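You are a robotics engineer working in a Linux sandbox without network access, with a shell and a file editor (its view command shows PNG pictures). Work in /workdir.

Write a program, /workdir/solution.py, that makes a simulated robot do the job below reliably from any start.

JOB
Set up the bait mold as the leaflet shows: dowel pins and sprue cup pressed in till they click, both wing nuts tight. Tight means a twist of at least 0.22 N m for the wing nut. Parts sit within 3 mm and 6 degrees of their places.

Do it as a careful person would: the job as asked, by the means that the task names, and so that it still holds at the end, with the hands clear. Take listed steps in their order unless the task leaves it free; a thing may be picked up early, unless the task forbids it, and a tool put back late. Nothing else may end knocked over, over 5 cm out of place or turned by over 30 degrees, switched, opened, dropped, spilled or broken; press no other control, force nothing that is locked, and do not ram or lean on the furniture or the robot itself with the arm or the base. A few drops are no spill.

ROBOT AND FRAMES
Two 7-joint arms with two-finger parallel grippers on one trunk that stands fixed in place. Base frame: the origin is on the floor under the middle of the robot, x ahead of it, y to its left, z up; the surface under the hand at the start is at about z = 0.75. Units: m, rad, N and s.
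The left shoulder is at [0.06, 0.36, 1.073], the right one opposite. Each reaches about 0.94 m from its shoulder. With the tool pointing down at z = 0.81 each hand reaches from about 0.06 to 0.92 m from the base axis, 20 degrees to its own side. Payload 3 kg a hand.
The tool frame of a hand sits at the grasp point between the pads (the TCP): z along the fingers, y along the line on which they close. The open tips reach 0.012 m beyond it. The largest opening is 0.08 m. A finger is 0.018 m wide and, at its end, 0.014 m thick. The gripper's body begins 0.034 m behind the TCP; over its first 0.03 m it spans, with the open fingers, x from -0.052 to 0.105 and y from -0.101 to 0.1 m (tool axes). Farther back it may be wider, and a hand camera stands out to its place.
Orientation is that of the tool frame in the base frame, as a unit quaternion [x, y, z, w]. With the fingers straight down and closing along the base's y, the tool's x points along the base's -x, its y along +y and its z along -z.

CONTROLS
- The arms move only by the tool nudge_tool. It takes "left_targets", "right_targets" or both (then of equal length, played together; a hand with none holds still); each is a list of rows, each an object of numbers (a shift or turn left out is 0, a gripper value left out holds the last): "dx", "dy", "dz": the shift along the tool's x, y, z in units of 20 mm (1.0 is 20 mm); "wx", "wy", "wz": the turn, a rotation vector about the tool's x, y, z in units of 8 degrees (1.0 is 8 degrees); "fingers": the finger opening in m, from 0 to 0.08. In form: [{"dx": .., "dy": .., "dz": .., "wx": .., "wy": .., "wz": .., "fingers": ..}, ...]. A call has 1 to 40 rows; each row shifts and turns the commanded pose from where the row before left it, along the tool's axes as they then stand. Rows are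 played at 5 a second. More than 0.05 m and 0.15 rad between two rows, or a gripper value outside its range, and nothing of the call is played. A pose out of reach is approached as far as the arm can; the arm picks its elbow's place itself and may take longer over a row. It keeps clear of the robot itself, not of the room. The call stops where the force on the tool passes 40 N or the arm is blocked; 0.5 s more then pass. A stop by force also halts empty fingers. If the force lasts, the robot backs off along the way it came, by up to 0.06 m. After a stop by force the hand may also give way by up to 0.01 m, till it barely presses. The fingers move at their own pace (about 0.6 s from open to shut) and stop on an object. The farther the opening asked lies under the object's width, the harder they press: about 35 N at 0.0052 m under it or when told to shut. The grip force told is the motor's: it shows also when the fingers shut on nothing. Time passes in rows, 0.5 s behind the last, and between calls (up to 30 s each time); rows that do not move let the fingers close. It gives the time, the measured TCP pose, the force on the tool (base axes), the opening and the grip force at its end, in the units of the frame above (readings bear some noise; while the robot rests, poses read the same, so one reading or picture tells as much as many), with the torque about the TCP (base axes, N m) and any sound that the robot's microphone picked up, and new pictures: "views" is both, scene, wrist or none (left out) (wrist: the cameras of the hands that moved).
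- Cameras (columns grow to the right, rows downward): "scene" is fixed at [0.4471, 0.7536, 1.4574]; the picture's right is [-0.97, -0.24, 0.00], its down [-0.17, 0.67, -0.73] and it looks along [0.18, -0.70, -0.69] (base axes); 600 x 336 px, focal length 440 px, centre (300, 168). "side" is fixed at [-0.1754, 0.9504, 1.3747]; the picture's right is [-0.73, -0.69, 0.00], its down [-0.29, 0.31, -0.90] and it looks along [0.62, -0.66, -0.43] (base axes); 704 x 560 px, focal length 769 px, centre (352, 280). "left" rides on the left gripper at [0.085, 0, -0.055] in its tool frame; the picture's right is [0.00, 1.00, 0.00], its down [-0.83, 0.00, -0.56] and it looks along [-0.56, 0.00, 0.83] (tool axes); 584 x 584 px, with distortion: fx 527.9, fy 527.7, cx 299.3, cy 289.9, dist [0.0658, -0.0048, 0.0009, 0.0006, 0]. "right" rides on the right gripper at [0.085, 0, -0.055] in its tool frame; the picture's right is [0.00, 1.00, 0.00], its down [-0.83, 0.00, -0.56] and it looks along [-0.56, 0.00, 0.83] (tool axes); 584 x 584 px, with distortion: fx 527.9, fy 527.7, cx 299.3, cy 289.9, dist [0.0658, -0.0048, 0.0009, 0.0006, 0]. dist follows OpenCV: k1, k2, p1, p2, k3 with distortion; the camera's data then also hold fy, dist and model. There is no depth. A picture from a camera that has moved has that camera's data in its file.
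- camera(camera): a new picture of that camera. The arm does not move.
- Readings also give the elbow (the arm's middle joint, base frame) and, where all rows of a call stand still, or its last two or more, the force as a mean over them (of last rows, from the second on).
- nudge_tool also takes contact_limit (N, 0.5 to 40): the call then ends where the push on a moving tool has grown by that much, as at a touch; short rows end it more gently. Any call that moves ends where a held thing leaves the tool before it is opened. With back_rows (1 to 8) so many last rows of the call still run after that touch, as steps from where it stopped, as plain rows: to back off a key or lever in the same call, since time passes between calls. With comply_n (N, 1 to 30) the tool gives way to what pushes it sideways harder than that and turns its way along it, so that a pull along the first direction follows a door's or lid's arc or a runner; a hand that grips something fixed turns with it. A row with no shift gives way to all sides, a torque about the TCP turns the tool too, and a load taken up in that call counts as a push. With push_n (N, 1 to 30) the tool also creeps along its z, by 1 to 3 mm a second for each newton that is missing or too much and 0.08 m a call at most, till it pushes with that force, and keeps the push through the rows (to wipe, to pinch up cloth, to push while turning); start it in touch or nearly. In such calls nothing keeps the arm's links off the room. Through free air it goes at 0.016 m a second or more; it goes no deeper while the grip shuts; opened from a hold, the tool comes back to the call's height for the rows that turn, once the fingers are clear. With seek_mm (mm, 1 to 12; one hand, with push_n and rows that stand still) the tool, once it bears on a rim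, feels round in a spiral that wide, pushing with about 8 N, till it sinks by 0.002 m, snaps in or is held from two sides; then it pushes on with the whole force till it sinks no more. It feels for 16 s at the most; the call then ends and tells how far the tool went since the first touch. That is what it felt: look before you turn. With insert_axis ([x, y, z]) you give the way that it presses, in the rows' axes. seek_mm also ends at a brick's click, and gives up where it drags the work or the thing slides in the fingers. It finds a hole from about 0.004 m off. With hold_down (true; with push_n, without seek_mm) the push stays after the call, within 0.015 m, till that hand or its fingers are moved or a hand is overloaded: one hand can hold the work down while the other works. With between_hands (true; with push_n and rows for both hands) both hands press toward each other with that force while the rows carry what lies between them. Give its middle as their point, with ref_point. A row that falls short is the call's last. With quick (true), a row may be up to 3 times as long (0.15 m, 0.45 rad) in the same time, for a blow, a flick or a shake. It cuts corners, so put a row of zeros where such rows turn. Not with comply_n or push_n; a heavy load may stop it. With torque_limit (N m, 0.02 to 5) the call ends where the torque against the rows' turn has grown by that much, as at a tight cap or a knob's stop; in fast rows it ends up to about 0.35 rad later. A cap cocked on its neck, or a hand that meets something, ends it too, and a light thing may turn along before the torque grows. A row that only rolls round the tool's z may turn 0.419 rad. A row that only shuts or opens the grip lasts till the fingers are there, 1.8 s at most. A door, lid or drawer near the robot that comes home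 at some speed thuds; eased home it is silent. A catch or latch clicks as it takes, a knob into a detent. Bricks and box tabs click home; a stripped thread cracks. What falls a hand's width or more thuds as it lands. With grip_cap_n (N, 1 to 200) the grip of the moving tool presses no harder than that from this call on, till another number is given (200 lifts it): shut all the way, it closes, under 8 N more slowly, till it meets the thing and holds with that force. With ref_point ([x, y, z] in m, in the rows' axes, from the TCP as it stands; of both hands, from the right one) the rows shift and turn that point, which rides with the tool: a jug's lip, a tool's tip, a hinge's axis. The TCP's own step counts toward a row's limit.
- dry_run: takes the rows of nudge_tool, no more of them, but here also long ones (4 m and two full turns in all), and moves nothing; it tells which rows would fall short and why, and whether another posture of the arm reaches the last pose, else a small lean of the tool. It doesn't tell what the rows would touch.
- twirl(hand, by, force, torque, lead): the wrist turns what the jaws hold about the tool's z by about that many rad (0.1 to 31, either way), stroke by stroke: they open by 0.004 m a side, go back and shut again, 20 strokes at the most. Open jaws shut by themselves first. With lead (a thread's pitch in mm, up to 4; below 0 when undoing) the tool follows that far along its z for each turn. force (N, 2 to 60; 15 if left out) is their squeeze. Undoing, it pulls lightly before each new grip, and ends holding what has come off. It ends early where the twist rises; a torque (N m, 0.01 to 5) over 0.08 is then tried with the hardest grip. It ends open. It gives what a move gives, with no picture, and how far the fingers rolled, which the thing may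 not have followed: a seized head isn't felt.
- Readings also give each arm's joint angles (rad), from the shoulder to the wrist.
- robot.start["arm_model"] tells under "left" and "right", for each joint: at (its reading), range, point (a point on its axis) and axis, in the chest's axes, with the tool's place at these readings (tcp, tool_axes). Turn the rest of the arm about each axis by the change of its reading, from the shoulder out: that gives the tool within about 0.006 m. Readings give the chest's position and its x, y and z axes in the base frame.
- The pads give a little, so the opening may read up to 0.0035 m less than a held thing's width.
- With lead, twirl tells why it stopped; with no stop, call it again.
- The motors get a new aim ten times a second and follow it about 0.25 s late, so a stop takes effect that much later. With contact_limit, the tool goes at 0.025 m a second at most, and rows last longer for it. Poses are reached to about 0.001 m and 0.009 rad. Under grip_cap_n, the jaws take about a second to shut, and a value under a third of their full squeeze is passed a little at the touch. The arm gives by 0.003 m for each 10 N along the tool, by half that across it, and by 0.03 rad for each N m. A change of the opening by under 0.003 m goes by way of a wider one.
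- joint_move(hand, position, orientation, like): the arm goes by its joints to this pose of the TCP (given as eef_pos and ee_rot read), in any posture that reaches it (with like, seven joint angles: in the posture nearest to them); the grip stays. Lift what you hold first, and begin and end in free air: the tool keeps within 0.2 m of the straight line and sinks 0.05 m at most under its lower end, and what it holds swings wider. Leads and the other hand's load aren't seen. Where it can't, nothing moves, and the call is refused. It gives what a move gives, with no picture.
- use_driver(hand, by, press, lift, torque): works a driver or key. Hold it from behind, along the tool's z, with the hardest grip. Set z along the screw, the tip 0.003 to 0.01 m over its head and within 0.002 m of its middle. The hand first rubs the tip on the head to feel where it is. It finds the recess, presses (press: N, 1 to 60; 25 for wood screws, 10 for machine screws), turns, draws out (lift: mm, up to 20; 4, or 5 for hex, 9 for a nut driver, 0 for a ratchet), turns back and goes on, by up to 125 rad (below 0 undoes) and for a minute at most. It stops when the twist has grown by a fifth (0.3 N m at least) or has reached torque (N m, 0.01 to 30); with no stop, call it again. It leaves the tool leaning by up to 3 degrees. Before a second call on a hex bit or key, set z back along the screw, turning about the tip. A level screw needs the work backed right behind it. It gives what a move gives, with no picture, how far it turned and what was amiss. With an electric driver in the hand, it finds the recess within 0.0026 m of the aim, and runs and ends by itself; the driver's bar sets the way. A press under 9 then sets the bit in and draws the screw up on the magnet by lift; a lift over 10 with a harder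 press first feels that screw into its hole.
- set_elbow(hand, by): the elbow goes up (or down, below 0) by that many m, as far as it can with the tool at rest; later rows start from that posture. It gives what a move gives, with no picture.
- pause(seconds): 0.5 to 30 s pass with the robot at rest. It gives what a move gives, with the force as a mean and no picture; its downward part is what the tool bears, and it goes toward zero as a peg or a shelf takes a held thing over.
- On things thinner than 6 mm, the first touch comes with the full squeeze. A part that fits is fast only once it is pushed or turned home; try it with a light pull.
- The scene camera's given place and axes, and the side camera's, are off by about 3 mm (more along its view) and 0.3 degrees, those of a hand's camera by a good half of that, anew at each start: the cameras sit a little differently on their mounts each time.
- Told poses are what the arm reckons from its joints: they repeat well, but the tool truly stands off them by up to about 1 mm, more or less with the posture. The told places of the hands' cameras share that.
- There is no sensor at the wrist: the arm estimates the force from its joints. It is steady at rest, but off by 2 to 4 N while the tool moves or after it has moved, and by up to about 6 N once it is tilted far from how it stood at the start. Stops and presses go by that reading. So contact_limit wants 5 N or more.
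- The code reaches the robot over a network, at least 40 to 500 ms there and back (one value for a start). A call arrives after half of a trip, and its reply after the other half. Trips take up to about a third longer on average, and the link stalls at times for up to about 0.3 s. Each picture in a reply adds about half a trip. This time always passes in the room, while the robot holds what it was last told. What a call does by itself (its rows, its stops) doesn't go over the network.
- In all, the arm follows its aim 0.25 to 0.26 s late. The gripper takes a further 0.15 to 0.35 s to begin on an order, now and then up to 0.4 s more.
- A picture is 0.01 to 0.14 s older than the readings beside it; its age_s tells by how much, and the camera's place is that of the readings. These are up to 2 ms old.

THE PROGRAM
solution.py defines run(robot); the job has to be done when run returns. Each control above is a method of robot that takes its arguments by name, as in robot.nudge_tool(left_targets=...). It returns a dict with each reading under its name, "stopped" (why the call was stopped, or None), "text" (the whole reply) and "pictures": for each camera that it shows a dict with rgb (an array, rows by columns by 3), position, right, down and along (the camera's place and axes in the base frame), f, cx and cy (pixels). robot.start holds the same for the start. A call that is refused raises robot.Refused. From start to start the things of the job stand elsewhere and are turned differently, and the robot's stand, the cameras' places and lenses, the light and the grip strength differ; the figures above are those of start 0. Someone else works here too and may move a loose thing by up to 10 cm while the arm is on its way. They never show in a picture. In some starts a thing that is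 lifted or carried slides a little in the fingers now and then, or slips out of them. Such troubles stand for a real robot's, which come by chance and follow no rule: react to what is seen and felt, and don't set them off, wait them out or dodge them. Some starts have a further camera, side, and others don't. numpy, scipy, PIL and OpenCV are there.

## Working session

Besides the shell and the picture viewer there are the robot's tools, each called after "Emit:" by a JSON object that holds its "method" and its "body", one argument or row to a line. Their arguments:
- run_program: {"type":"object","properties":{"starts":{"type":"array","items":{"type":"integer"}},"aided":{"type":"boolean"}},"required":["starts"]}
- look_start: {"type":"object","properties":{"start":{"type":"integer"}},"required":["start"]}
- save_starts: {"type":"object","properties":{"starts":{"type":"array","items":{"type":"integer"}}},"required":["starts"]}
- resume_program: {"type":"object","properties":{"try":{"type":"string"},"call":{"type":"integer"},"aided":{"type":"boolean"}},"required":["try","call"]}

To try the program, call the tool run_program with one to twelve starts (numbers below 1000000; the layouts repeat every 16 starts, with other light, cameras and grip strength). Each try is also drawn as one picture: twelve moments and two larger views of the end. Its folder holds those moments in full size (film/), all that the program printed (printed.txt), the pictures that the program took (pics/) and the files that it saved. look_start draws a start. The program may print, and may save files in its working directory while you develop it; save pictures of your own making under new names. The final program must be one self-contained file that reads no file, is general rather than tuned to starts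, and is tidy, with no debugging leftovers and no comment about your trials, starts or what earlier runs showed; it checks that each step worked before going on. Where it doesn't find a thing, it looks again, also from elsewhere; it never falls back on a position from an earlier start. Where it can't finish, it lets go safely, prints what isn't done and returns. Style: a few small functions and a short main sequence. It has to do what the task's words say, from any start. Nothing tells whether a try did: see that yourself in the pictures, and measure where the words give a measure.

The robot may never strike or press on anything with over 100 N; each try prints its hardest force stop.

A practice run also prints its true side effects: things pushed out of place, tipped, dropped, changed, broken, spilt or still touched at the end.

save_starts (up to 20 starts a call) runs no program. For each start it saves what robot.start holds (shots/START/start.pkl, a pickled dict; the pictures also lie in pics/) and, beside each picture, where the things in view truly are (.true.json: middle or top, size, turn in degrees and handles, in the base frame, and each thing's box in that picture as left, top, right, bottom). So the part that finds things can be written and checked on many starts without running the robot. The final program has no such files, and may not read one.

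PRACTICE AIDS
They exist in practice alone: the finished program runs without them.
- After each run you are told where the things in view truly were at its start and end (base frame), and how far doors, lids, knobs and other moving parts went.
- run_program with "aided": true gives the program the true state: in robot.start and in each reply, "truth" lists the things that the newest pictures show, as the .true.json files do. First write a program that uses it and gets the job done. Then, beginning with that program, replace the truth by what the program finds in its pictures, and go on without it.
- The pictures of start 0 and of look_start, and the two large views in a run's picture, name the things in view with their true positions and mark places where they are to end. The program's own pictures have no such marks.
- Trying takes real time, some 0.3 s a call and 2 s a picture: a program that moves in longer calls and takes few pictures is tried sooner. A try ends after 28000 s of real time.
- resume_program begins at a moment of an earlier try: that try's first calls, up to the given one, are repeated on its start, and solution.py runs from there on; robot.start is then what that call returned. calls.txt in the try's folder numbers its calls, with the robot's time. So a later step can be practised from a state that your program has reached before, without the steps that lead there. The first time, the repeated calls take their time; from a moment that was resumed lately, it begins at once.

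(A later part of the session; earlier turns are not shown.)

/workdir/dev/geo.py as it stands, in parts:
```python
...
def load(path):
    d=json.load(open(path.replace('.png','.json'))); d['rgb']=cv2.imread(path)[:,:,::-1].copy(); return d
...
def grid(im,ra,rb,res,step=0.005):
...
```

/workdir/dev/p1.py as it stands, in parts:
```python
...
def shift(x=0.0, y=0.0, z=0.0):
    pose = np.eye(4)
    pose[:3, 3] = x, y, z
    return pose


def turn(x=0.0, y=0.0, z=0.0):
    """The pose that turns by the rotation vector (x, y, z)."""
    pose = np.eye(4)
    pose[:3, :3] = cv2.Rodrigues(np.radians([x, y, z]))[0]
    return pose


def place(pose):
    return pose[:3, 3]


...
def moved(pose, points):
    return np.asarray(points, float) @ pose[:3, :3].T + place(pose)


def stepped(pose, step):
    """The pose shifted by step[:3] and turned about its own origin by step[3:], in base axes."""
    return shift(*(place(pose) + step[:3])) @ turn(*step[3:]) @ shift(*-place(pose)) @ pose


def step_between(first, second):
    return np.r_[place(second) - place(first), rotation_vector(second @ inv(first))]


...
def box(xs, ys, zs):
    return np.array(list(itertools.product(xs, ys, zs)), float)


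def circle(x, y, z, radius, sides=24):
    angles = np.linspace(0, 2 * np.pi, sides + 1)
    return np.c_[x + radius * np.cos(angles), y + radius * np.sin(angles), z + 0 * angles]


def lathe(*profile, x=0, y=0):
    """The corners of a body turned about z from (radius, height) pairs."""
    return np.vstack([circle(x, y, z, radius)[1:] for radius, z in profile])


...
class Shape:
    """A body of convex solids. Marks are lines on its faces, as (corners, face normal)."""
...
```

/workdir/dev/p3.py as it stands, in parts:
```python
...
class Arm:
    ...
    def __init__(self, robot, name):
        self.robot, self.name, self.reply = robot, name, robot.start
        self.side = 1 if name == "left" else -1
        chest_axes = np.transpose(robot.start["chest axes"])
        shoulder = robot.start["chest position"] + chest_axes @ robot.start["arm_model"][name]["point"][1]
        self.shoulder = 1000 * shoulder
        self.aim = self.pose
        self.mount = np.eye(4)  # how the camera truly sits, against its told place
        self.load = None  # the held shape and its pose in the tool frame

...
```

View /workdir/v/a.png

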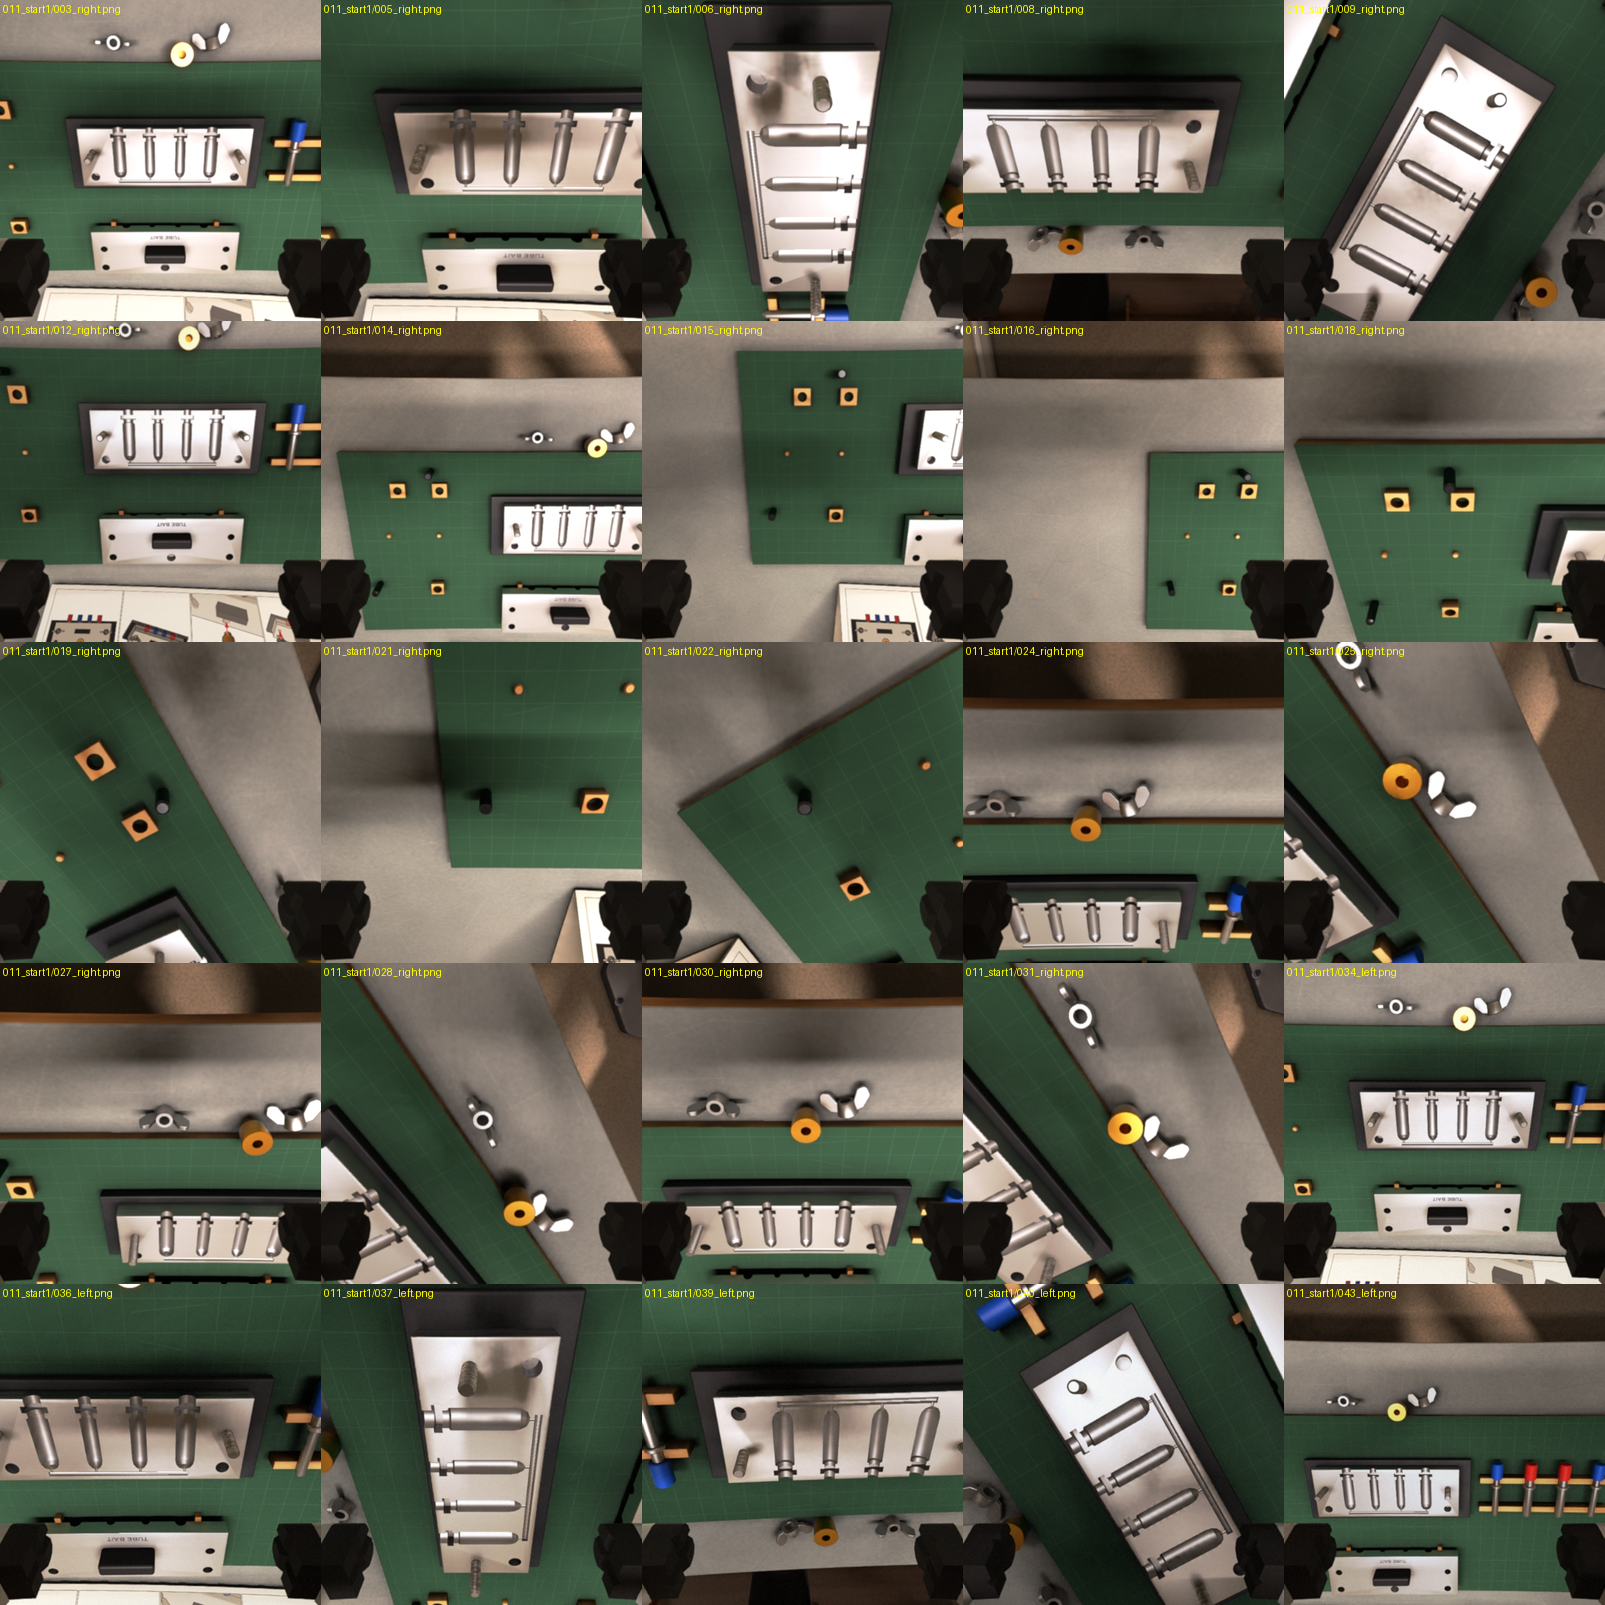

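Emit:
{"method": "run_program", "body": {
  "starts": [9,10,11,12,13,14,15],
  "aided": true
}}

```text
start 9: the program ran to its end; ended at 93 s after 33 calls; force stops 0; side effects: none; picture: runs/013_start9/film.png
truly, at the start (base frame, m): thick core rod middle [0.588, 0.234, 0.777], turned -90.0 degrees; thin core rod middle [0.588, 0.278, 0.776], turned -90.0 degrees; thin core rod middle [0.588, 0.146, 0.776], turned -90.0 degrees; thick core rod middle [0.588, 0.19, 0.777], turned -90.0 degrees; mold top middle [0.728, 0.0, 0.786], turned -90.0 degrees; dowel pin middle [0.457, 0.015, 0.762], turned -63.0 degrees; dowel pin middle [0.589, -0.325, 0.762], turned 112.0 degrees; wing nut middle [0.581, -0.16, 0.771], turned 61.0 degrees; wing nut middle [0.685, -0.3, 0.771], turned -113.0 degrees; sprue cup middle [0.661, -0.146, 0.774], turned 144.0 degrees; bait mold middle [0.591, 0.0, 0.786], turned -90.0 degrees; mold work board middle [0.633, 0.0, 0.762], turned -90.0 degrees
truly, at the end (base frame, m): thick core rod middle [0.588, 0.234, 0.777], turned -90.0 degrees; thin core rod middle [0.588, 0.278, 0.776], turned -90.0 degrees; thin core rod middle [0.588, 0.146, 0.776], turned -90.0 degrees; thick core rod middle [0.588, 0.19, 0.777], turned -90.0 degrees; mold top middle [0.728, 0.0, 0.786], turned -90.0 degrees; dowel pin middle [0.457, 0.015, 0.762], turned -63.0 degrees; dowel pin middle [0.589, -0.325, 0.762], turned 112.0 degrees; wing nut middle [0.581, -0.16, 0.771], turned 61.0 degrees; wing nut middle [0.685, -0.3, 0.771], turned -113.0 degrees; sprue cup middle [0.661, -0.146, 0.774], turned 144.0 degrees
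clock 92.5

start 10: the program ran to its end; ended at 95 s after 33 calls; force stops 0; side effects: none; picture: runs/013_start10/film.png
truly, at the start (base frame, m): thick core rod middle [0.688, 0.234, 0.777], turned -90.0 degrees; thin core rod middle [0.688, 0.278, 0.776], turned -90.0 degrees; thin core rod middle [0.688, 0.146, 0.776], turned -90.0 degrees; thick core rod middle [0.688, 0.19, 0.777], turned -90.0 degrees; mold top middle [0.8, 0.11, 0.784], turned 82.0 degrees; dowel pin middle [0.786, -0.281, 0.772], turned 111.0 degrees; dowel pin middle [0.684, -0.231, 0.772], turned -113.0 degrees; wing nut middle [0.542, -0.23, 0.761], turned 127.0 degrees; wing nut middle [0.542, 0.02, 0.761], turned -20.0 degrees; sprue cup middle [0.689, -0.285, 0.774], turned -139.0 degrees; bait mold middle [0.691, 0.0, 0.786], turned -90.0 degrees; mold work board middle [0.733, 0.0, 0.762], turned -90.0 degrees
truly, at the end (base frame, m): thick core rod middle [0.688, 0.234, 0.777], turned -90.0 degrees; thin core rod middle [0.688, 0.278, 0.776], turned -90.0 degrees; thin core rod middle [0.688, 0.146, 0.776], turned -90.0 degrees; thick core rod middle [0.688, 0.19, 0.777], turned -90.0 degrees; mold top middle [0.8, 0.11, 0.784], turned 82.0 degrees; dowel pin middle [0.786, -0.281, 0.772], turned 111.0 degrees; dowel pin middle [0.684, -0.231, 0.772], turned -113.0 degrees; wing nut middle [0.542, -0.23, 0.761], turned 127.0 degrees; wing nut middle [0.542, 0.02, 0.761], turned -20.0 degrees; sprue cup middle [0.689, -0.285, 0.774], turned -139.0 degrees
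clock 95.1

start 11: the program ran to its end; ended at 84 s after 33 calls; force stops 0; side effects: none; picture: runs/013_start11/film.png
truly, at the start (base frame, m): thick core rod middle [0.688, 0.284, 0.777], turned -90.0 degrees; thin core rod middle [0.688, 0.328, 0.776], turned -90.0 degrees; thin core rod middle [0.688, 0.196, 0.776], turned -90.0 degrees; thick core rod middle [0.688, 0.24, 0.777], turned -90.0 degrees; mold top middle [0.838, 0.208, 0.782], turned 80.0 degrees; dowel pin middle [0.887, -0.039, 0.762], turned -137.0 degrees; dowel pin middle [0.565, -0.111, 0.762], turned 125.0 degrees; wing nut middle [0.711, -0.281, 0.761], turned 8.0 degrees; wing nut middle [0.594, 0.027, 0.771], turned 154.0 degrees; sprue cup middle [0.542, -0.057, 0.764], turned 57.0 degrees; bait mold middle [0.691, 0.05, 0.786], turned -90.0 degrees; mold work board middle [0.733, 0.05, 0.762], turned -90.0 degrees
truly, at the end (base frame, m): thick core rod middle [0.688, 0.284, 0.777], turned -90.0 degrees; thin core rod middle [0.688, 0.328, 0.776], turned -90.0 degrees; thin core rod middle [0.688, 0.196, 0.776], turned -90.0 degrees; thick core rod middle [0.688, 0.24, 0.777], turned -90.0 degrees; mold top middle [0.838, 0.208, 0.782], turned 80.0 degrees; dowel pin middle [0.887, -0.039, 0.762], turned -137.0 degrees; dowel pin middle [0.565, -0.111, 0.762], turned 125.0 degrees; wing nut middle [0.711, -0.281, 0.761], turned 8.0 degrees; wing nut middle [0.594, 0.027, 0.771], turned 154.0 degrees; sprue cup middle [0.542, -0.057, 0.764], turned 57.0 degrees
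clock 83.9

start 12: the program ran to its end; ended at 92 s after 33 calls; force stops 0; side effects: none; picture: runs/013_start12/film.png
truly, at the start (base frame, m): thick core rod middle [0.638, 0.284, 0.777], turned -90.0 degrees; thin core rod middle [0.638, 0.328, 0.776], turned -90.0 degrees; thin core rod middle [0.638, 0.196, 0.776], turned -90.0 degrees; thick core rod middle [0.638, 0.24, 0.777], turned -90.0 degrees; mold top middle [0.804, 0.137, 0.781], turned -90.0 degrees; dowel pin middle [0.786, -0.11, 0.772], turned 120.0 degrees; dowel pin middle [0.514, 0.118, 0.762], turned -51.0 degrees; wing nut middle [0.817, -0.167, 0.771], turned 42.0 degrees; wing nut middle [0.525, 0.005, 0.763], turned -166.0 degrees; sprue cup middle [0.517, -0.101, 0.764], turned 167.0 degrees; bait mold middle [0.641, 0.05, 0.786], turned -90.0 degrees; mold work board middle [0.683, 0.05, 0.762], turned -90.0 degrees
truly, at the end (base frame, m): thick core rod middle [0.638, 0.284, 0.777], turned -90.0 degrees; thin core rod middle [0.638, 0.328, 0.776], turned -90.0 degrees; thin core rod middle [0.638, 0.196, 0.776], turned -90.0 degrees; thick core rod middle [0.638, 0.24, 0.777], turned -90.0 degrees; mold top middle [0.804, 0.137, 0.781], turned -90.0 degrees; dowel pin middle [0.786, -0.11, 0.772], turned 120.0 degrees; dowel pin middle [0.514, 0.118, 0.762], turned -51.0 degrees; wing nut middle [0.817, -0.167, 0.771], turned 42.0 degrees; wing nut middle [0.525, 0.005, 0.763], turned -166.0 degrees; sprue cup middle [0.517, -0.101, 0.764], turned 167.0 degrees
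clock 91.9

start 13: the program ran to its end; ended at 101 s after 33 calls; force stops 0; side effects: none; picture: runs/013_start13/film.png
truly, at the start (base frame, m): thick core rod middle [0.538, 0.284, 0.777], turned -90.0 degrees; thin core rod middle [0.538, 0.328, 0.776], turned -90.0 degrees; thin core rod middle [0.538, 0.196, 0.776], turned -90.0 degrees; thick core rod middle [0.538, 0.24, 0.777], turned -90.0 degrees; mold top middle [0.657, 0.11, 0.786], turned 77.0 degrees; dowel pin middle [0.5, -0.084, 0.772], turned 135.0 degrees; dowel pin middle [0.496, -0.247, 0.772], turned 88.0 degrees; wing nut middle [0.424, -0.181, 0.761], turned -71.0 degrees; wing nut middle [0.407, 0.02, 0.761], turned -90.0 degrees; sprue cup middle [0.444, 0.137, 0.774], turned -109.0 degrees; bait mold middle [0.541, 0.05, 0.786], turned -90.0 degrees; mold work board middle [0.583, 0.05, 0.762], turned -90.0 degrees; leaflet middle [0.87, 0.125, 0.883], turned -92.0 degrees
truly, at the end (base frame, m): thick core rod middle [0.538, 0.284, 0.777], turned -90.0 degrees; thin core rod middle [0.538, 0.328, 0.776], turned -90.0 degrees; thin core rod middle [0.538, 0.196, 0.776], turned -90.0 degrees; thick core rod middle [0.538, 0.24, 0.777], turned -90.0 degrees; mold top middle [0.657, 0.11, 0.786], turned 77.0 degrees; dowel pin middle [0.5, -0.084, 0.772], turned 135.0 degrees; dowel pin middle [0.496, -0.247, 0.772], turned 88.0 degrees; wing nut middle [0.424, -0.181, 0.761], turned -71.0 degrees; wing nut middle [0.407, 0.02, 0.761], turned -90.0 degrees; sprue cup middle [0.444, 0.137, 0.774], turned -109.0 degrees
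clock 101.0

start 14: the program ran to its end; ended at 101 s after 33 calls; force stops 0; side effects: none; picture: runs/013_start14/film.png
truly, at the start (base frame, m): thick core rod middle [0.588, 0.134, 0.777], turned -90.0 degrees; thin core rod middle [0.588, 0.178, 0.776], turned -90.0 degrees; thin core rod middle [0.588, 0.046, 0.776], turned -90.0 degrees; thick core rod middle [0.588, 0.09, 0.777], turned -90.0 degrees; mold top middle [0.728, -0.1, 0.786], turned -90.0 degrees; dowel pin middle [0.45, -0.212, 0.762], turned -47.0 degrees; dowel pin middle [0.708, -0.243, 0.772], turned -98.0 degrees; wing nut middle [0.5, -0.209, 0.771], turned -89.0 degrees; wing nut middle [0.657, -0.434, 0.761], turned -9.0 degrees; sprue cup middle [0.446, -0.071, 0.764], turned -178.0 degrees; bait mold middle [0.591, -0.1, 0.786], turned -90.0 degrees; mold work board middle [0.633, -0.1, 0.762], turned -90.0 degrees
truly, at the end (base frame, m): thick core rod middle [0.588, 0.134, 0.777], turned -90.0 degrees; thin core rod middle [0.588, 0.178, 0.776], turned -90.0 degrees; thin core rod middle [0.588, 0.046, 0.776], turned -90.0 degrees; thick core rod middle [0.588, 0.09, 0.777], turned -90.0 degrees; mold top middle [0.728, -0.1, 0.786], turned -90.0 degrees; dowel pin middle [0.45, -0.212, 0.762], turned -47.0 degrees; dowel pin middle [0.708, -0.243, 0.772], turned -98.0 degrees; wing nut middle [0.5, -0.209, 0.771], turned -89.0 degrees; wing nut middle [0.657, -0.434, 0.761], turned -9.0 degrees; sprue cup middle [0.446, -0.071, 0.764], turned -178.0 degrees
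clock 100.5

start 15: the program ran to its end; ended at 84 s after 33 calls; force stops 0; side effects: none; picture: runs/013_start15/film.png
truly, at the start (base frame, m): thick core rod middle [0.638, 0.234, 0.777], turned -90.0 degrees; thin core rod middle [0.638, 0.278, 0.776], turned -90.0 degrees; thin core rod middle [0.638, 0.146, 0.776], turned -90.0 degrees; thick core rod middle [0.638, 0.19, 0.777], turned -90.0 degrees; mold top middle [0.795, 0.109, 0.784], turned 84.0 degrees; dowel pin middle [0.825, -0.182, 0.772], turned -117.0 degrees; dowel pin middle [0.714, -0.248, 0.772], turned -121.0 degrees; wing nut middle [0.747, -0.132, 0.771], turned 100.0 degrees; wing nut middle [0.544, -0.163, 0.771], turned -19.0 degrees; sprue cup middle [0.598, -0.285, 0.774], turned -79.0 degrees; bait mold middle [0.641, 0.0, 0.786], turned -90.0 degrees; mold work board middle [0.683, 0.0, 0.762], turned -90.0 degrees
truly, at the end (base frame, m): thick core rod middle [0.638, 0.234, 0.777], turned -90.0 degrees; thin core rod middle [0.638, 0.278, 0.776], turned -90.0 degrees; thin core rod middle [0.638, 0.146, 0.776], turned -90.0 degrees; thick core rod middle [0.638, 0.19, 0.777], turned -90.0 degrees; mold top middle [0.795, 0.109, 0.784], turned 84.0 degrees; dowel pin middle [0.825, -0.182, 0.772], turned -117.0 degrees; dowel pin middle [0.714, -0.248, 0.772], turned -121.0 degrees; wing nut middle [0.747, -0.132, 0.771], turned 100.0 degrees; wing nut middle [0.544, -0.163, 0.771], turned -19.0 degrees; sprue cup middle [0.598, -0.285, 0.774], turned -79.0 degrees
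clock 84.4
```

```bash
cd /workdir && cat > dev/p2.py <<'E'
# ---------------------------------------------------------------- seeing

class View:
    """A picture without distortion. An arm's picture follows that arm's calibration."""

    def __init__(self, picture, arm=None):
        self.arm = arm
        self.focal = np.array([picture["f"], picture.get("fy", picture["f"])])
        self.centre = np.array([picture["cx"], picture["cy"]])
        self.told = shift(*1000 * np.array(picture["position"]))
        axes = np.transpose([picture["right"], picture["down"], picture["along"]])
        self.told[:3, :3] = Rotation.from_matrix(axes).as_matrix()
        matrix = np.vstack([np.c_[np.diag(self.focal), self.centre], [0, 0, 1]])
        dist = np.array(picture.get("dist", np.zeros(5)), float)
        rgb = picture["rgb"].astype(np.float32)
        self.rgb = cv2.GaussianBlur(cv2.undistort(rgb, matrix, dist), (0, 0), 0.7)
        whole = (cv2.undistort(np.ones(rgb.shape[:2], np.float32), matrix, dist) > 0.99).astype(np.uint8)
        self.clear = cv2.erode(whole, np.ones((7, 7)), borderValue=0)
        self.edges = self.edge_field()

    def edge_field(self):
        """Per pixel, how surely an edge runs there (0 to 1), as a vector at twice its normal's angle."""
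        light = cv2.GaussianBlur(np.sqrt(self.rgb + 2), (0, 0), 0.7)
        gx, gy = cv2.Sobel(light, -1, 1, 0), cv2.Sobel(light, -1, 0, 1)
        xx, yy, xy = (gx * gx).sum(2), (gy * gy).sum(2), (gx * gy).sum(2)
        grain = GRAIN * np.percentile(xx + yy, 30) + FLOOR
        return np.dstack([xx - yy, 2 * xy]) / (xx + yy + grain)[..., None]

    @property
    def pose(self):
        return self.told @ self.arm.mount if self.arm else self.told

    def project(self, points):
        pose = self.pose
        seen = (points - place(pose)) @ pose[:3, :3]
        return seen[..., :2] / np.maximum(seen[..., 2:], 5) * self.focal + self.centre

    def sample(self, image, pixels):
        flat = pixels.reshape(len(pixels), -1, 2).astype(np.float32)
        return cv2.remap(image, flat, None, cv2.INTER_LINEAR).reshape(pixels.shape[:-1] + image.shape[2:])

    def shows(self, points):
        return self.sample(self.clear, self.project(points)) > 0

    def cover(self, shape, pose, margin=3):
        """A picture that is 1 where the shape shows, or within the margin of it."""
        covered = np.zeros_like(self.clear)
        for solid in shape.solids:
            cv2.fillConvexPoly(covered, cv2.convexHull(self.project(moved(pose, solid)).astype(np.int32)), 1)
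        return cv2.dilate(covered, np.ones((2 * margin + 1,) * 2))

    def outline(self, shape, pose, most=400):
        """The shape's edge in this picture: its points, their pixels, normals and lengths in pixels."""
        points, runs = shape.outline(moved(inv(pose), place(self.pose)))
        every = len(points) // most + 1
        points, runs = moved(pose, points[::every]), runs[::every] @ pose[:3, :3].T
        pixels = self.project(points)
        runs = self.project(points + runs / 2) - self.project(points - runs / 2)
        lengths = norm(runs, axis=1) + 1e-9
        return points, pixels, runs[:, ::-1] * [1, -1] / lengths[:, None], lengths * every

    def nearest_edges(self, pixels, normals, reach):
        """How far along each normal the picture has an edge, and how surely."""
        steps = np.arange(-reach - 1, reach + 1.1, 0.5)
        line = pixels[:, None] + steps[:, None] * normals[:, None]
        sideways = normals[:, None, ::-1] * [1, -1]
        colours = sum(self.sample(self.rgb, line + side * sideways) for side in (-1.5, 0, 1.5)) / 3
        slopes = norm(colours[:, 2:] - colours[:, :-2], axis=2)
        peaks = (slopes[:, 1:-1] > slopes[:, :-2]) & (slopes[:, 1:-1] >= slopes[:, 2:])
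        sure = np.maximum((self.sample(self.edges, line[:, 2:-2]) * doubled(normals)[:, None]).sum(2), 0)
        merit = peaks * sure * slopes[:, 1:-1] ** 0.3 * np.exp(-(steps[2:-2] / reach) ** 2)
        rows, best = np.arange(len(pixels)), merit.argmax(1)
        before, peak, after = (slopes[rows, best + i] for i in range(3))
        between = 0.25 * (after - before) / np.maximum(2 * peak - before - after, 1e-6)
        return steps[best + 2] + np.clip(between, -0.25, 0.25), (peaks * sure)[rows, best]

    def misfit(self, shape, pose, reach):
        """How far the shape's edge lies off the picture's, how surely, and how a step would change that."""
        points, pixels, normals, lengths = self.outline(shape, pose)
        keep = self.sample(self.clear, pixels[None])[0] > 0 if len(pixels) else []
        if not np.any(keep):
            return np.zeros(0), np.zeros(0), np.zeros(0), np.zeros((0, 6))
        points, pixels, normals, lengths = points[keep], pixels[keep], normals[keep], lengths[keep]
        off, sure = self.nearest_edges(pixels, normals, reach)
        camera = self.pose
        depth = (points - place(camera)) @ camera[:3, 2]
        push = np.c_[normals * self.focal, -((pixels - self.centre) * normals).sum(1)] @ camera[:3, :3].T
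        push /= depth[:, None]
        return off, sure, lengths, np.c_[push, np.radians(np.cross(points - place(pose), push))]


GRAIN, FLOOR = 8, 0.3


def doubled(normals):
    return np.c_[normals[:, 0] ** 2 - normals[:, 1] ** 2, 2 * normals[:, 0] * normals[:, 1]]


def step_map(pose, origin):
    """The matrix that turns a step in a pose's own axes into one about an origin, in base axes."""
    axes = pose[:3, :3]
    lever = np.radians(np.cross(axes.T, origin - place(pose)).T)
    return np.block([[axes, lever], [np.zeros((3, 3)), axes]])


def fit(shape, pose, views, slack, reaches=(6, 4, 2.5, 2), axes=np.eye(4), calibrate=None):
    """The pose at which the shape's edges best lie on the pictures' edges.

    slack tells how far the pose may be off along and about the given axes.
    With calibrate (an arm), the mount of that arm's camera is fitted too.
    """
    start = pose
    stiffness = np.diag(np.r_[slack, np.multiply([2, 2, 2, 0.3, 0.3, 0.3], 1 if calibrate else 1e-3)] ** -2.0)
    frame = np.kron(np.eye(2), axes[:3, :3])
    stiffness[:6, :6] = frame @ stiffness[:6, :6] @ frame.T
    for reach in reaches:
        drift = np.r_[step_between(start, pose), step_between(np.eye(4), calibrate.mount) if calibrate else [0] * 6]
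        offs, weights, rates = [], [], []
        for view in views:
            off, sure, lengths, rate = view.misfit(shape, pose, reach)
            offs.append(off)
            weights.append(sure * np.minimum(lengths, 12) / 8)
            rates.append(np.c_[rate, -rate @ step_map(view.pose, place(pose))])
        off, weight, rate = np.concatenate(offs), np.concatenate(weights), np.vstack(rates)
        step, spread = np.zeros(12), 0.25 * reach
        for width in (3 * spread, 2 * spread, spread, spread):
            pull = rate.T * (weight / (1 + ((off - rate @ step) / width) ** 2) / spread ** 2)
            step = np.linalg.solve(pull @ rate + stiffness, pull @ off - stiffness @ drift)
        pose = stepped(pose, step[:6])
        if calibrate:
            calibrate.mount = stepped(calibrate.mount, step[6:])
    return pose


def likeness(shape, pose, views):
    """The share of the shape's edge that the pictures bear out, and the length of that edge in pixels."""
    borne, total = 0, 0
    for view in views:
        off, sure, lengths, _ = view.misfit(shape, pose, 2)
        borne += (lengths * sure * np.exp(-(off / 1.5) ** 2)).sum()
        total += lengths.sum()
    return borne / max(total, 1), total


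E
cat > dev/p1b.py <<'E'
# ---------------------------------------------------------------- the things

UP, DOWN = (0, 0, 1), (0, 0, -1)


def hole(x, y, z, radius, facing=UP):
    return circle(x, y, z, radius), facing


def wing(side):
    profile = [(6, 0.5), (10, 2), (17, 9.5), (19.5, 13.5), (19, 17.5), (17, 20.3), (14, 21), (11.5, 19.5), (6.6, 10)]
    return np.array([(side * x, y, z) for x, z in profile for y in (-2, 2)])


def rod(collar, shaft):
    along_x = turn(y=90)
    sections = [((7.2, -40), (7.2, -17.7)), ((collar, -8.5), (collar, -5)),
                ((shaft, -18), (shaft, 40 - shaft), (0.7 * shaft, 40 - 0.3 * shaft), (0.2 * shaft, 40))]
    return Shape([moved(along_x, lathe(*section)) for section in sections], spacing=2)


def cavity(y, half):
    return [(np.array([(-19, y + side * half, 0), (14, y + side * half, 0)]), UP) for side in (-1, 1)]


DOWELS, STUDS, SPRUE = ((23, -80), (23, 80)), ((-8, -80), (-8, 80)), (24, 0)
MOLD = Shape([box((-34.8, 34.8), (-94.8, 94.8), (-18, 0))] + [lathe((3.9, 0), (3.9, 26), x=x, y=y) for x, y in STUDS],
             [hole(x, y, 0, 4.9) for x, y in DOWELS], spacing=3)
PLATE = Shape([box((-41, 49), (-112, 112), (-26, -18))], spacing=4)
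TOP = Shape([box((-34.8, 34.8), (-94.8, 94.8), (0, 14)), box((-15, -1), (-25, 25), (14, 36))],
            [hole(x, y, 14, 4.9) for x, y in DOWELS] + [hole(x, y, 14, 4.4) for x, y in STUDS] + [hole(*SPRUE, 14, 5.9)],
            spacing=3)
PIN = Shape([lathe((3.85, -12.5), (4.85, -11.5), (4.85, 11.5), (3.85, 12.5))])
CUP = Shape([lathe((5.8, 0), (5.8, 10)), lathe((9.8, 10), (11.5, 28))], [hole(0, 0, 28, 3.9)])
NUT = Shape([lathe((8.4, 0), (6.6, 11)), wing(1), wing(-1)], [hole(0, 0, 11, 4), hole(0, 0, 0, 4, DOWN)])
THICK_ROD, THIN_ROD = rod(8.2, 5.3), rod(7, 4)
BOARD = Shape([box((-99, 191), (-310, 310), (-36, -26))], spacing=10)


def hand(gap):
    """The gripper and wrist in the tool frame: the two fingers, then the rest."""
    finger = np.vstack([box((-9, 9), (0, 14), (12,)), box((-11, 11), (0, 27), (-34,))]) + [0, gap / 2, 0]
    return Shape([finger, finger * [1, -1, 1], box((-31, 31), (-102, 102), (-110, -34)),
                  box((-53, 0), (-28, 28), (-87, -48)), box((0, 113), (-28, 28), (-89, -52)),
                  lathe((56, -100), (56, -290))], spacing=50)


E
cat > dev/off.py <<'E'
import pickle,glob,sys,time,types
for p in ('p1','p1b','p2','p3'): exec(open(f'/workdir/dev/{p}.py').read())
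np.set_printoptions(suppress=True,linewidth=200,precision=2)
def data(s):
    f=sorted(glob.glob(f'/workdir/runs/01[123]_start{s}/data.pkl'))[-1]; d=pickle.load(open(f,'rb'))
    d['arms']={n:types.SimpleNamespace(mount=np.eye(4),name=n) for n in('left','right')}
    T={}
    for e in d['log']:
        v=e['view']=View(e['picture'],d['arms'][e['arm']]); v.clear&=1-v.cover(Shape(hand(e['gap']).solids[:2],spacing=50),e['pose'],6)
        for t in e['truth']: T[(t['name'],tuple(t.get('centre',())))]=t
    d['truth']=list(T.values())
    d['mold']=shift(*(np.array([t for t in T.values() if t['name']=='bait mold'][0]['centre'])*1000-[3.5,0,0]))
    return d
def views(d,tag=None,arm=None): return [e['view'] for e in d['log'] if (tag is None or e['tag'] in tag) and arm in(None,e['arm'])]
def calib(d,verbose=False):
    out={}
    for n,a in d['arms'].items():
        m=fit(MOLD,d['mold'],views(d,'find',n),[10,10,2,1,1,3],(10,6,4))
        m=fit(MOLD,m,views(d,('find','cal'),n),[10,10,2,1,1,3],(16,12,8,4,2.5,2,2),calibrate=a); out[n]=m
        if verbose: print(n,'mold',step_between(d['mold'],m),'mount',step_between(np.eye(4),a.mount),np.array([likeness(MOLD,m,[v])[0] for v in views(d,('find','cal'),n)]))
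    d['fit']=out; return out
def crop(v,centre,half,size=300,things=(),g=.6,field=False):
    c=v.project(np.array(centre,float)); r=half*v.focal[0]/((np.array(centre)-place(v.pose))@v.pose[:3,2]); k=size/2/r
    M=np.array([[k,0,size/2-k*c[0]],[0,k,size/2-k*c[1]]])
    src=255*(v.rgb/255)**g if not field else np.dstack([255*norm(v.edges,axis=2)]*3)
    im=cv2.warpAffine((src*(.5+.5*v.clear[...,None])).astype(np.float32),M,(size,size),flags=cv2.INTER_CUBIC).clip(0,255).astype(np.uint8)
    for sh,pose in things:
        for u in v.outline(sh,pose,2000)[1]@M[:,:2].T+M[:,2]: cv2.circle(im,tuple(np.round(u*8).astype(int)),6,(255,0,255),-1,shift=3)
    return im
def sheet(ims,cols,name='v/a.png'):
    ims=list(ims); ims+=[ims[0]*0]*(-len(ims)%cols)
    cv2.imwrite('/workdir/'+name,np.vstack([np.hstack(ims[i:i+cols]) for i in range(0,len(ims),cols)])[:,:,::-1])
E
cat > dev/t1.py <<'E'
exec(open('dev/off.py').read())
for s in range(16):
    t=time.time(); d=data(s); t1=time.time(); print(s); calib(d,True)
print(t1-t,time.time()-t1)
E
python3 dev/t1.py
```

```text
0
left mold [ 0.3   0.11  0.12  0.24 -0.16 -0.99] mount [ 1.6   5.   -3.8   0.38 -0.59  0.85] [0.82 0.61 0.71 0.51 0.86]
right mold [ 0.48 -0.25 -0.47  0.02 -0.07  0.05] mount [-0.67 -0.27 -0.25  0.15  0.1   0.02] [0.81 0.65 0.75 0.67 0.85]
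1
left mold [-0.11  0.01 -0.66 -0.16 -0.11  0.17] mount [ 0.87 -0.43 -0.48 -0.27  0.06 -0.12] [0.78 0.66 0.72 0.67 0.83]
right mold [-0.14 -1.74  2.08  0.38 -2.7  -0.93] mount [ 4.05  2.23 -4.92 -0.07 -0.99  0.82] [0.71 0.67 0.34 0.42 0.52]
2
left mold [-0.33 -0.08 -0.59 -0.03 -0.19 -0.02] mount [ 1.47  0.78  0.23  0.14 -0.01 -0.03] [0.79 0.65 0.75 0.67 0.85]
right mold [ 0.69 -0.14 -0.46 -0.   -0.13 -0.01] mount [ 1.43  0.86 -0.19 -0.13  0.11  0.06] [0.77 0.6  0.73 0.7  0.86]
3
left mold [ 1.08  0.3  -1.09 -0.05  0.09 -0.17] mount [ 0.08 -0.22 -2.35 -0.04 -0.08  0.15] [0.67 0.6  0.69 0.65 0.84]
right mold [ 0.38  1.23 -0.12  0.11  0.09 -0.11] mount [ 1.26 -1.97 -0.76 -0.11 -0.03  0.18] [0.67 0.6  0.67 0.67 0.78]
4
left mold [ 1.6  -0.35 -0.73 -0.07  0.05  0.15] mount [ 1.46 -1.79 -0.69 -0.11  0.02  0.18] [0.74 0.63 0.71 0.65 0.82]
right mold [ 0.61  0.25 -0.52  0.11 -0.1   0.02] mount [ 0.3  -0.31  0.49  0.03 -0.02  0.01] [0.77 0.62 0.74 0.52 0.84]
5
left mold [ 1.    1.36 -0.72 -0.19 -0.06  0.06] mount [-0.9   0.96  2.18  0.24 -0.08  0.04] [0.79 0.62 0.8  0.68 0.86]
right mold [ 0.01 -0.12 -0.46 -0.06 -0.04  0.21] mount [ 1.52 -0.28  0.1   0.01  0.18 -0.2 ] [0.75 0.65 0.72 0.68 0.82]
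6
left mold [ 2.1  -0.05 -2.05  0.   -0.01 -0.16] mount [ 0.59 -0.63  0.29  0.04 -0.04  0.1 ] [0.71 0.66 0.71 0.68 0.81]
right mold [-0.24  0.88 -0.05  0.16  0.01 -0.08] mount [-0.76  1.12 -3.89 -0.14 -0.14  0.02] [0.75 0.64 0.75 0.65 0.84]
7
left mold [-0.87 -0.87 -0.28 -0.01 -0.05 -0.07] mount [ 1.12 -0.23  2.6   0.2   0.01  0.  ] [0.77 0.67 0.75 0.67 0.85]
right mold [ 0.84 -0.28 -0.34 -0.03 -0.07  0.32] mount [-1.89  1.01 -1.88  0.17  0.41 -0.35] [0.75 0.62 0.73 0.65 0.82]
8
left mold [ 2.19  0.37 -1.51 -0.01 -0.05 -0.16] mount [-0.29 -0.47  2.05 -0.22 -0.1   0.32] [0.78 0.66 0.73 0.68 0.83]
right mold [ 0.42  0.64 -1.38 -0.    0.12 -0.46] mount [-1.37  3.1  -2.52  0.35 -0.14  0.55] [0.78 0.63 0.76 0.66 0.84]
9
left mold [ 0.43  1.34 -0.06 -0.13  0.15  0.24] mount [-1.91 -0.17 -3.31 -0.18 -0.17 -0.12] [0.8  0.64 0.77 0.64 0.87]
right mold [-0.62  0.33 -0.11  0.09  0.26 -0.21] mount [ 0.83 -0.26  0.76 -0.05  0.01  0.08] [0.78 0.62 0.76 0.57 0.86]
10
left mold [ 0.81 -1.06 -0.49  0.03  0.04  0.31] mount [-1.86  0.83 -0.8   0.18  0.09 -0.44] [0.78 0.64 0.74 0.7  0.86]
right mold [ 1.05  0.72  0.5   0.07 -0.13  0.2 ] mount [-0.62  0.33 -1.98 -0.01  0.1   0.08] [0.78 0.62 0.76 0.64 0.85]
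11
left mold [-0.41 -2.4  -0.2  -0.17  0.02 -0.21] mount [ 0.43  1.14 -2.34  0.07  0.11  0.02] [0.81 0.65 0.73 0.68 0.84]
right mold [ 0.69  0.47 -0.16  0.23  0.1  -0.29] mount [ 0.87 -2.43  1.44 -0.07 -0.16  0.37] [0.79 0.66 0.74 0.66 0.83]
12
left mold [ 1.42 -1.48  1.65 -0.05 -0.83  0.74] mount [ 2.68 -0.7   1.56 -0.25  0.2  -0.41] [0.76 0.62 0.54 0.39 0.78]
right mold [ 0.56  1.14 -0.47  0.08 -0.06 -0.05] mount [ 1.87  0.37  2.8  -0.1  -0.05  0.1 ] [0.75 0.64 0.71 0.71 0.86]
13
left mold [ 0.82  0.11  0.48 -0.08  0.24 -0.15] mount [-0.72  1.76 -4.64 -0.01  0.17  0.15] [0.76 0.7  0.71 0.68 0.8 ]
right mold [-0.31  0.46 -1.33  0.08  0.16 -0.02] mount [-1.47  0.1   3.69 -0.12  0.04  0.27] [0.81 0.63 0.71 0.63 0.86]
14
left mold [ 1.03 -0.61 -0.59  0.01 -0.22 -0.15] mount [-1.26 -0.06  1.82 -0.12 -0.01  0.13] [0.74 0.6  0.69 0.67 0.83]
right mold [ 0.83  0.41 -0.99  0.04 -0.07  0.16] mount [-2.86 -1.16  1.86 -0.12  0.11 -0.2 ] [0.7  0.57 0.73 0.71 0.83]
15
left mold [-0.49 -1.23 -0.51 -0.05 -0.05 -0.07] mount [-0.49  0.13  3.22 -0.12  0.06  0.06] [0.77 0.65 0.71 0.66 0.83]
right mold [ 1.07 -0.48 -0.18 -0.17 -0.02 -0.1 ] mount [ 0.33  0.75  1.81 -0.    0.18  0.3 ] [0.75 0.61 0.74 0.66 0.88]
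0.9307661056518555 0.13726496696472168
```

```bash
cd /workdir && cat > dev/t2.py <<'E'
exec(open('dev/off.py').read())
d=data(4); m=calib(d,True)['right']; V=views(d,'cal','right')
ims=[crop(v,moved(m,[0,-50,0]),65,520,[(MOLD,m),(PLATE,m)]) for v in V[:3]]+[crop(V[0],moved(m,[0,-50,0]),65,520,field=True)]
v=V[2]; ims+=[crop(v,place(v.pose)+v.pose[:3,2]*100,56,520)]
from geo import grid
X,Y=np.meshgrid(np.arange(-100,4,.2),np.arange(-52,52,.2)); v=V[3]
im=v.sample(v.rgb,v.project(moved(m,np.dstack([Y,X,0*X])))).astype(np.uint8); ims.append(grid(im,(-.1,.004),(-.052,.052),2e-4))
sheet(ims,3)
E
PYTHONPATH=dev python3 dev/t2.py
```

```text
Traceback (most recent call last):
  File "/workdir/dev/t2.py", line 1, in <module>
    exec(open('dev/off.py').read())
    ~~~~^^^^^^^^^^^^^^^^^^^^^^^^^^^
  File "<string>", line 2, in <module>
  File "<string>", line 8, in <module>
ModuleNotFoundError: No module named 'cv2'
```

View /workdir/v/a.png

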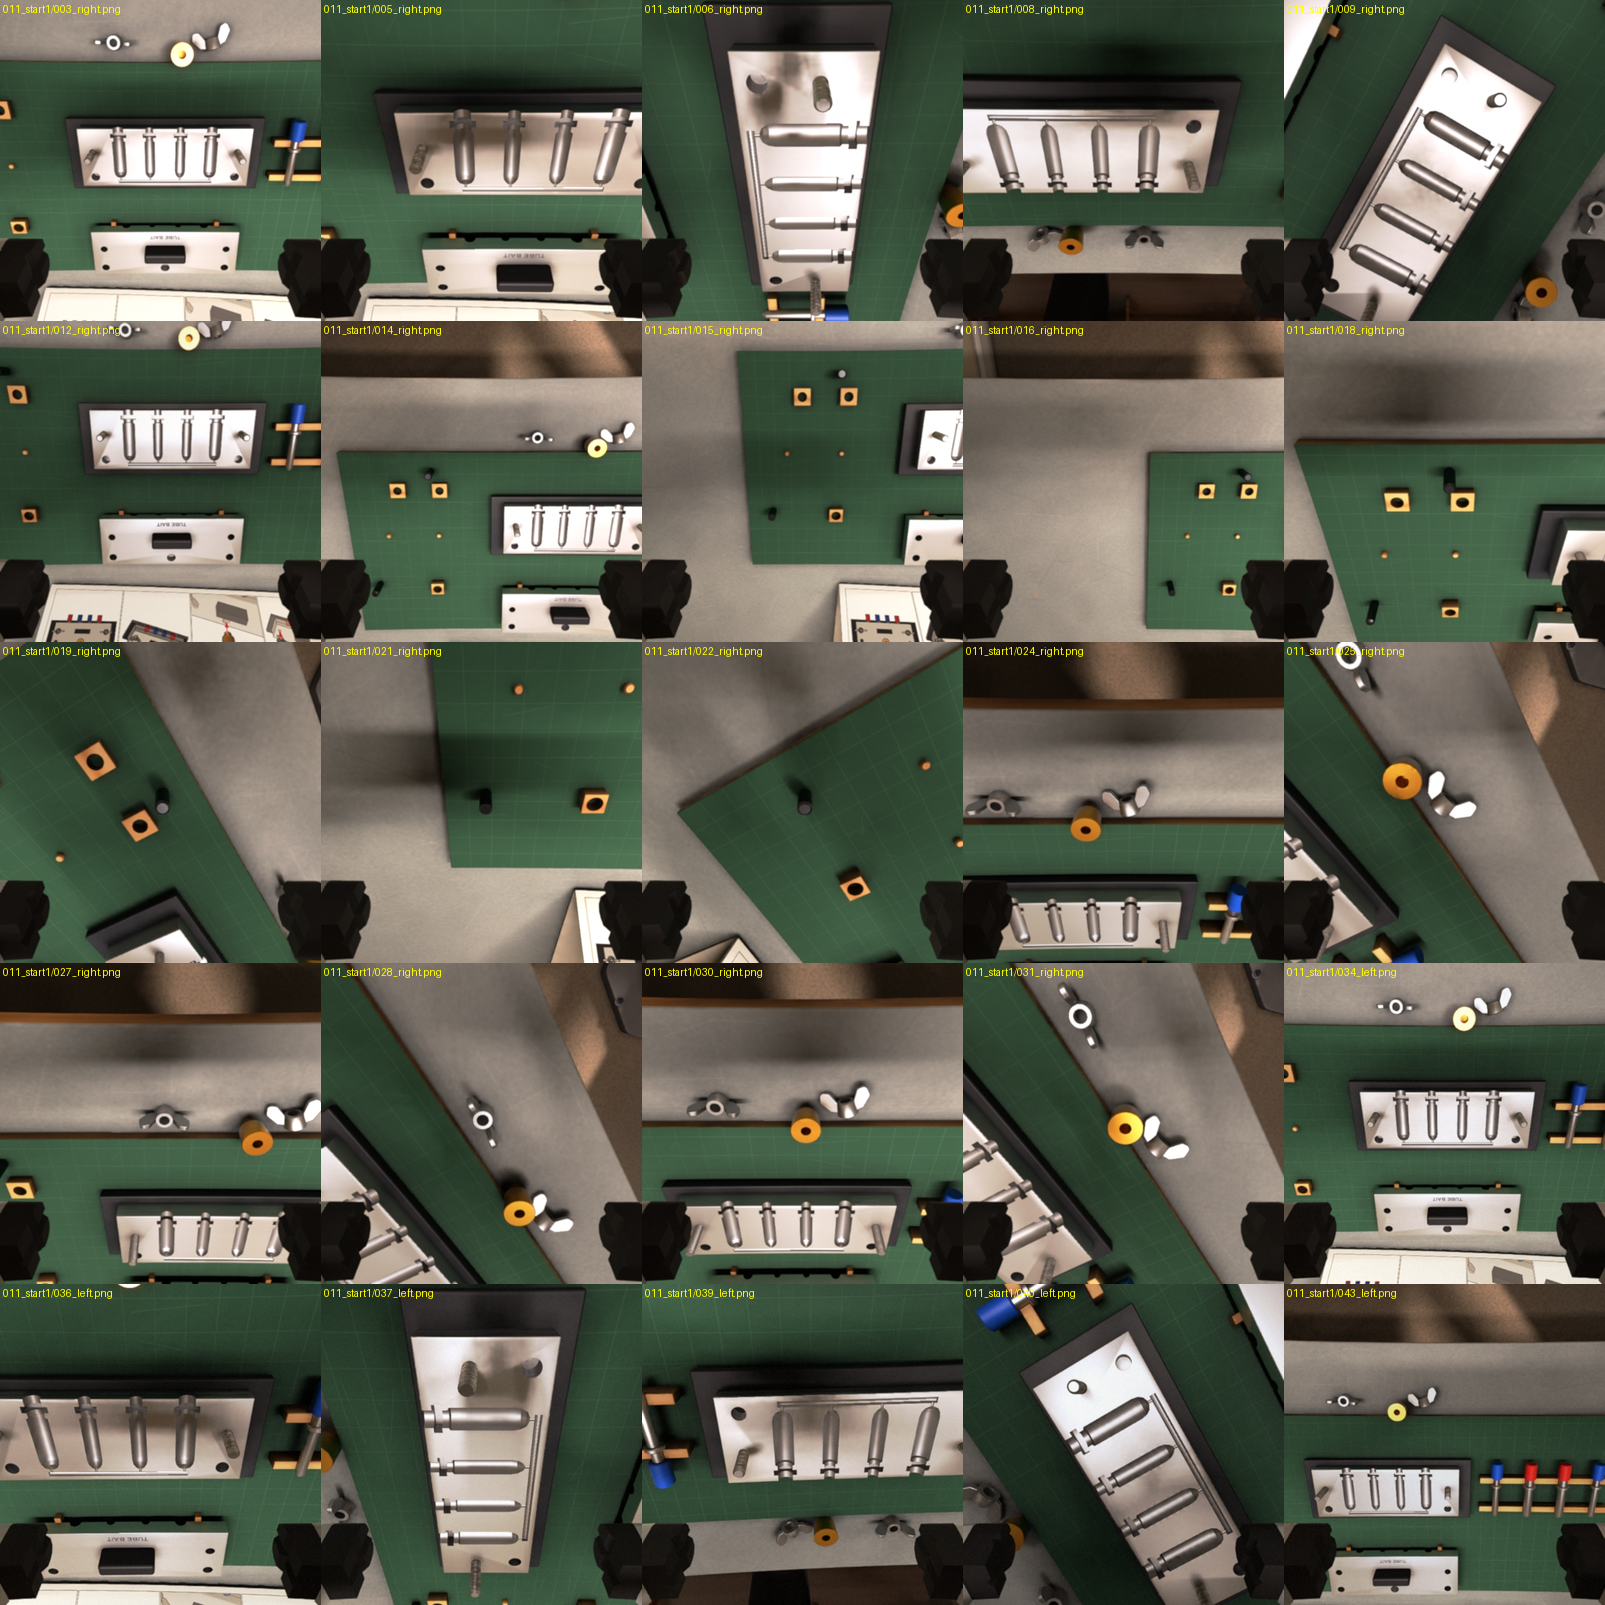

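```bash
cd /workdir && python3 dev/t2.py && echo ok
```

```text
left mold [ 1.6  -0.35 -0.73 -0.07  0.05  0.15] mount [ 1.46 -1.79 -0.69 -0.11  0.02  0.18] [0.74 0.63 0.71 0.65 0.82]
right mold [ 0.61  0.25 -0.52  0.11 -0.1   0.02] mount [ 0.3  -0.31  0.49  0.03 -0.02  0.01] [0.77 0.62 0.74 0.52 0.84]
ok
```

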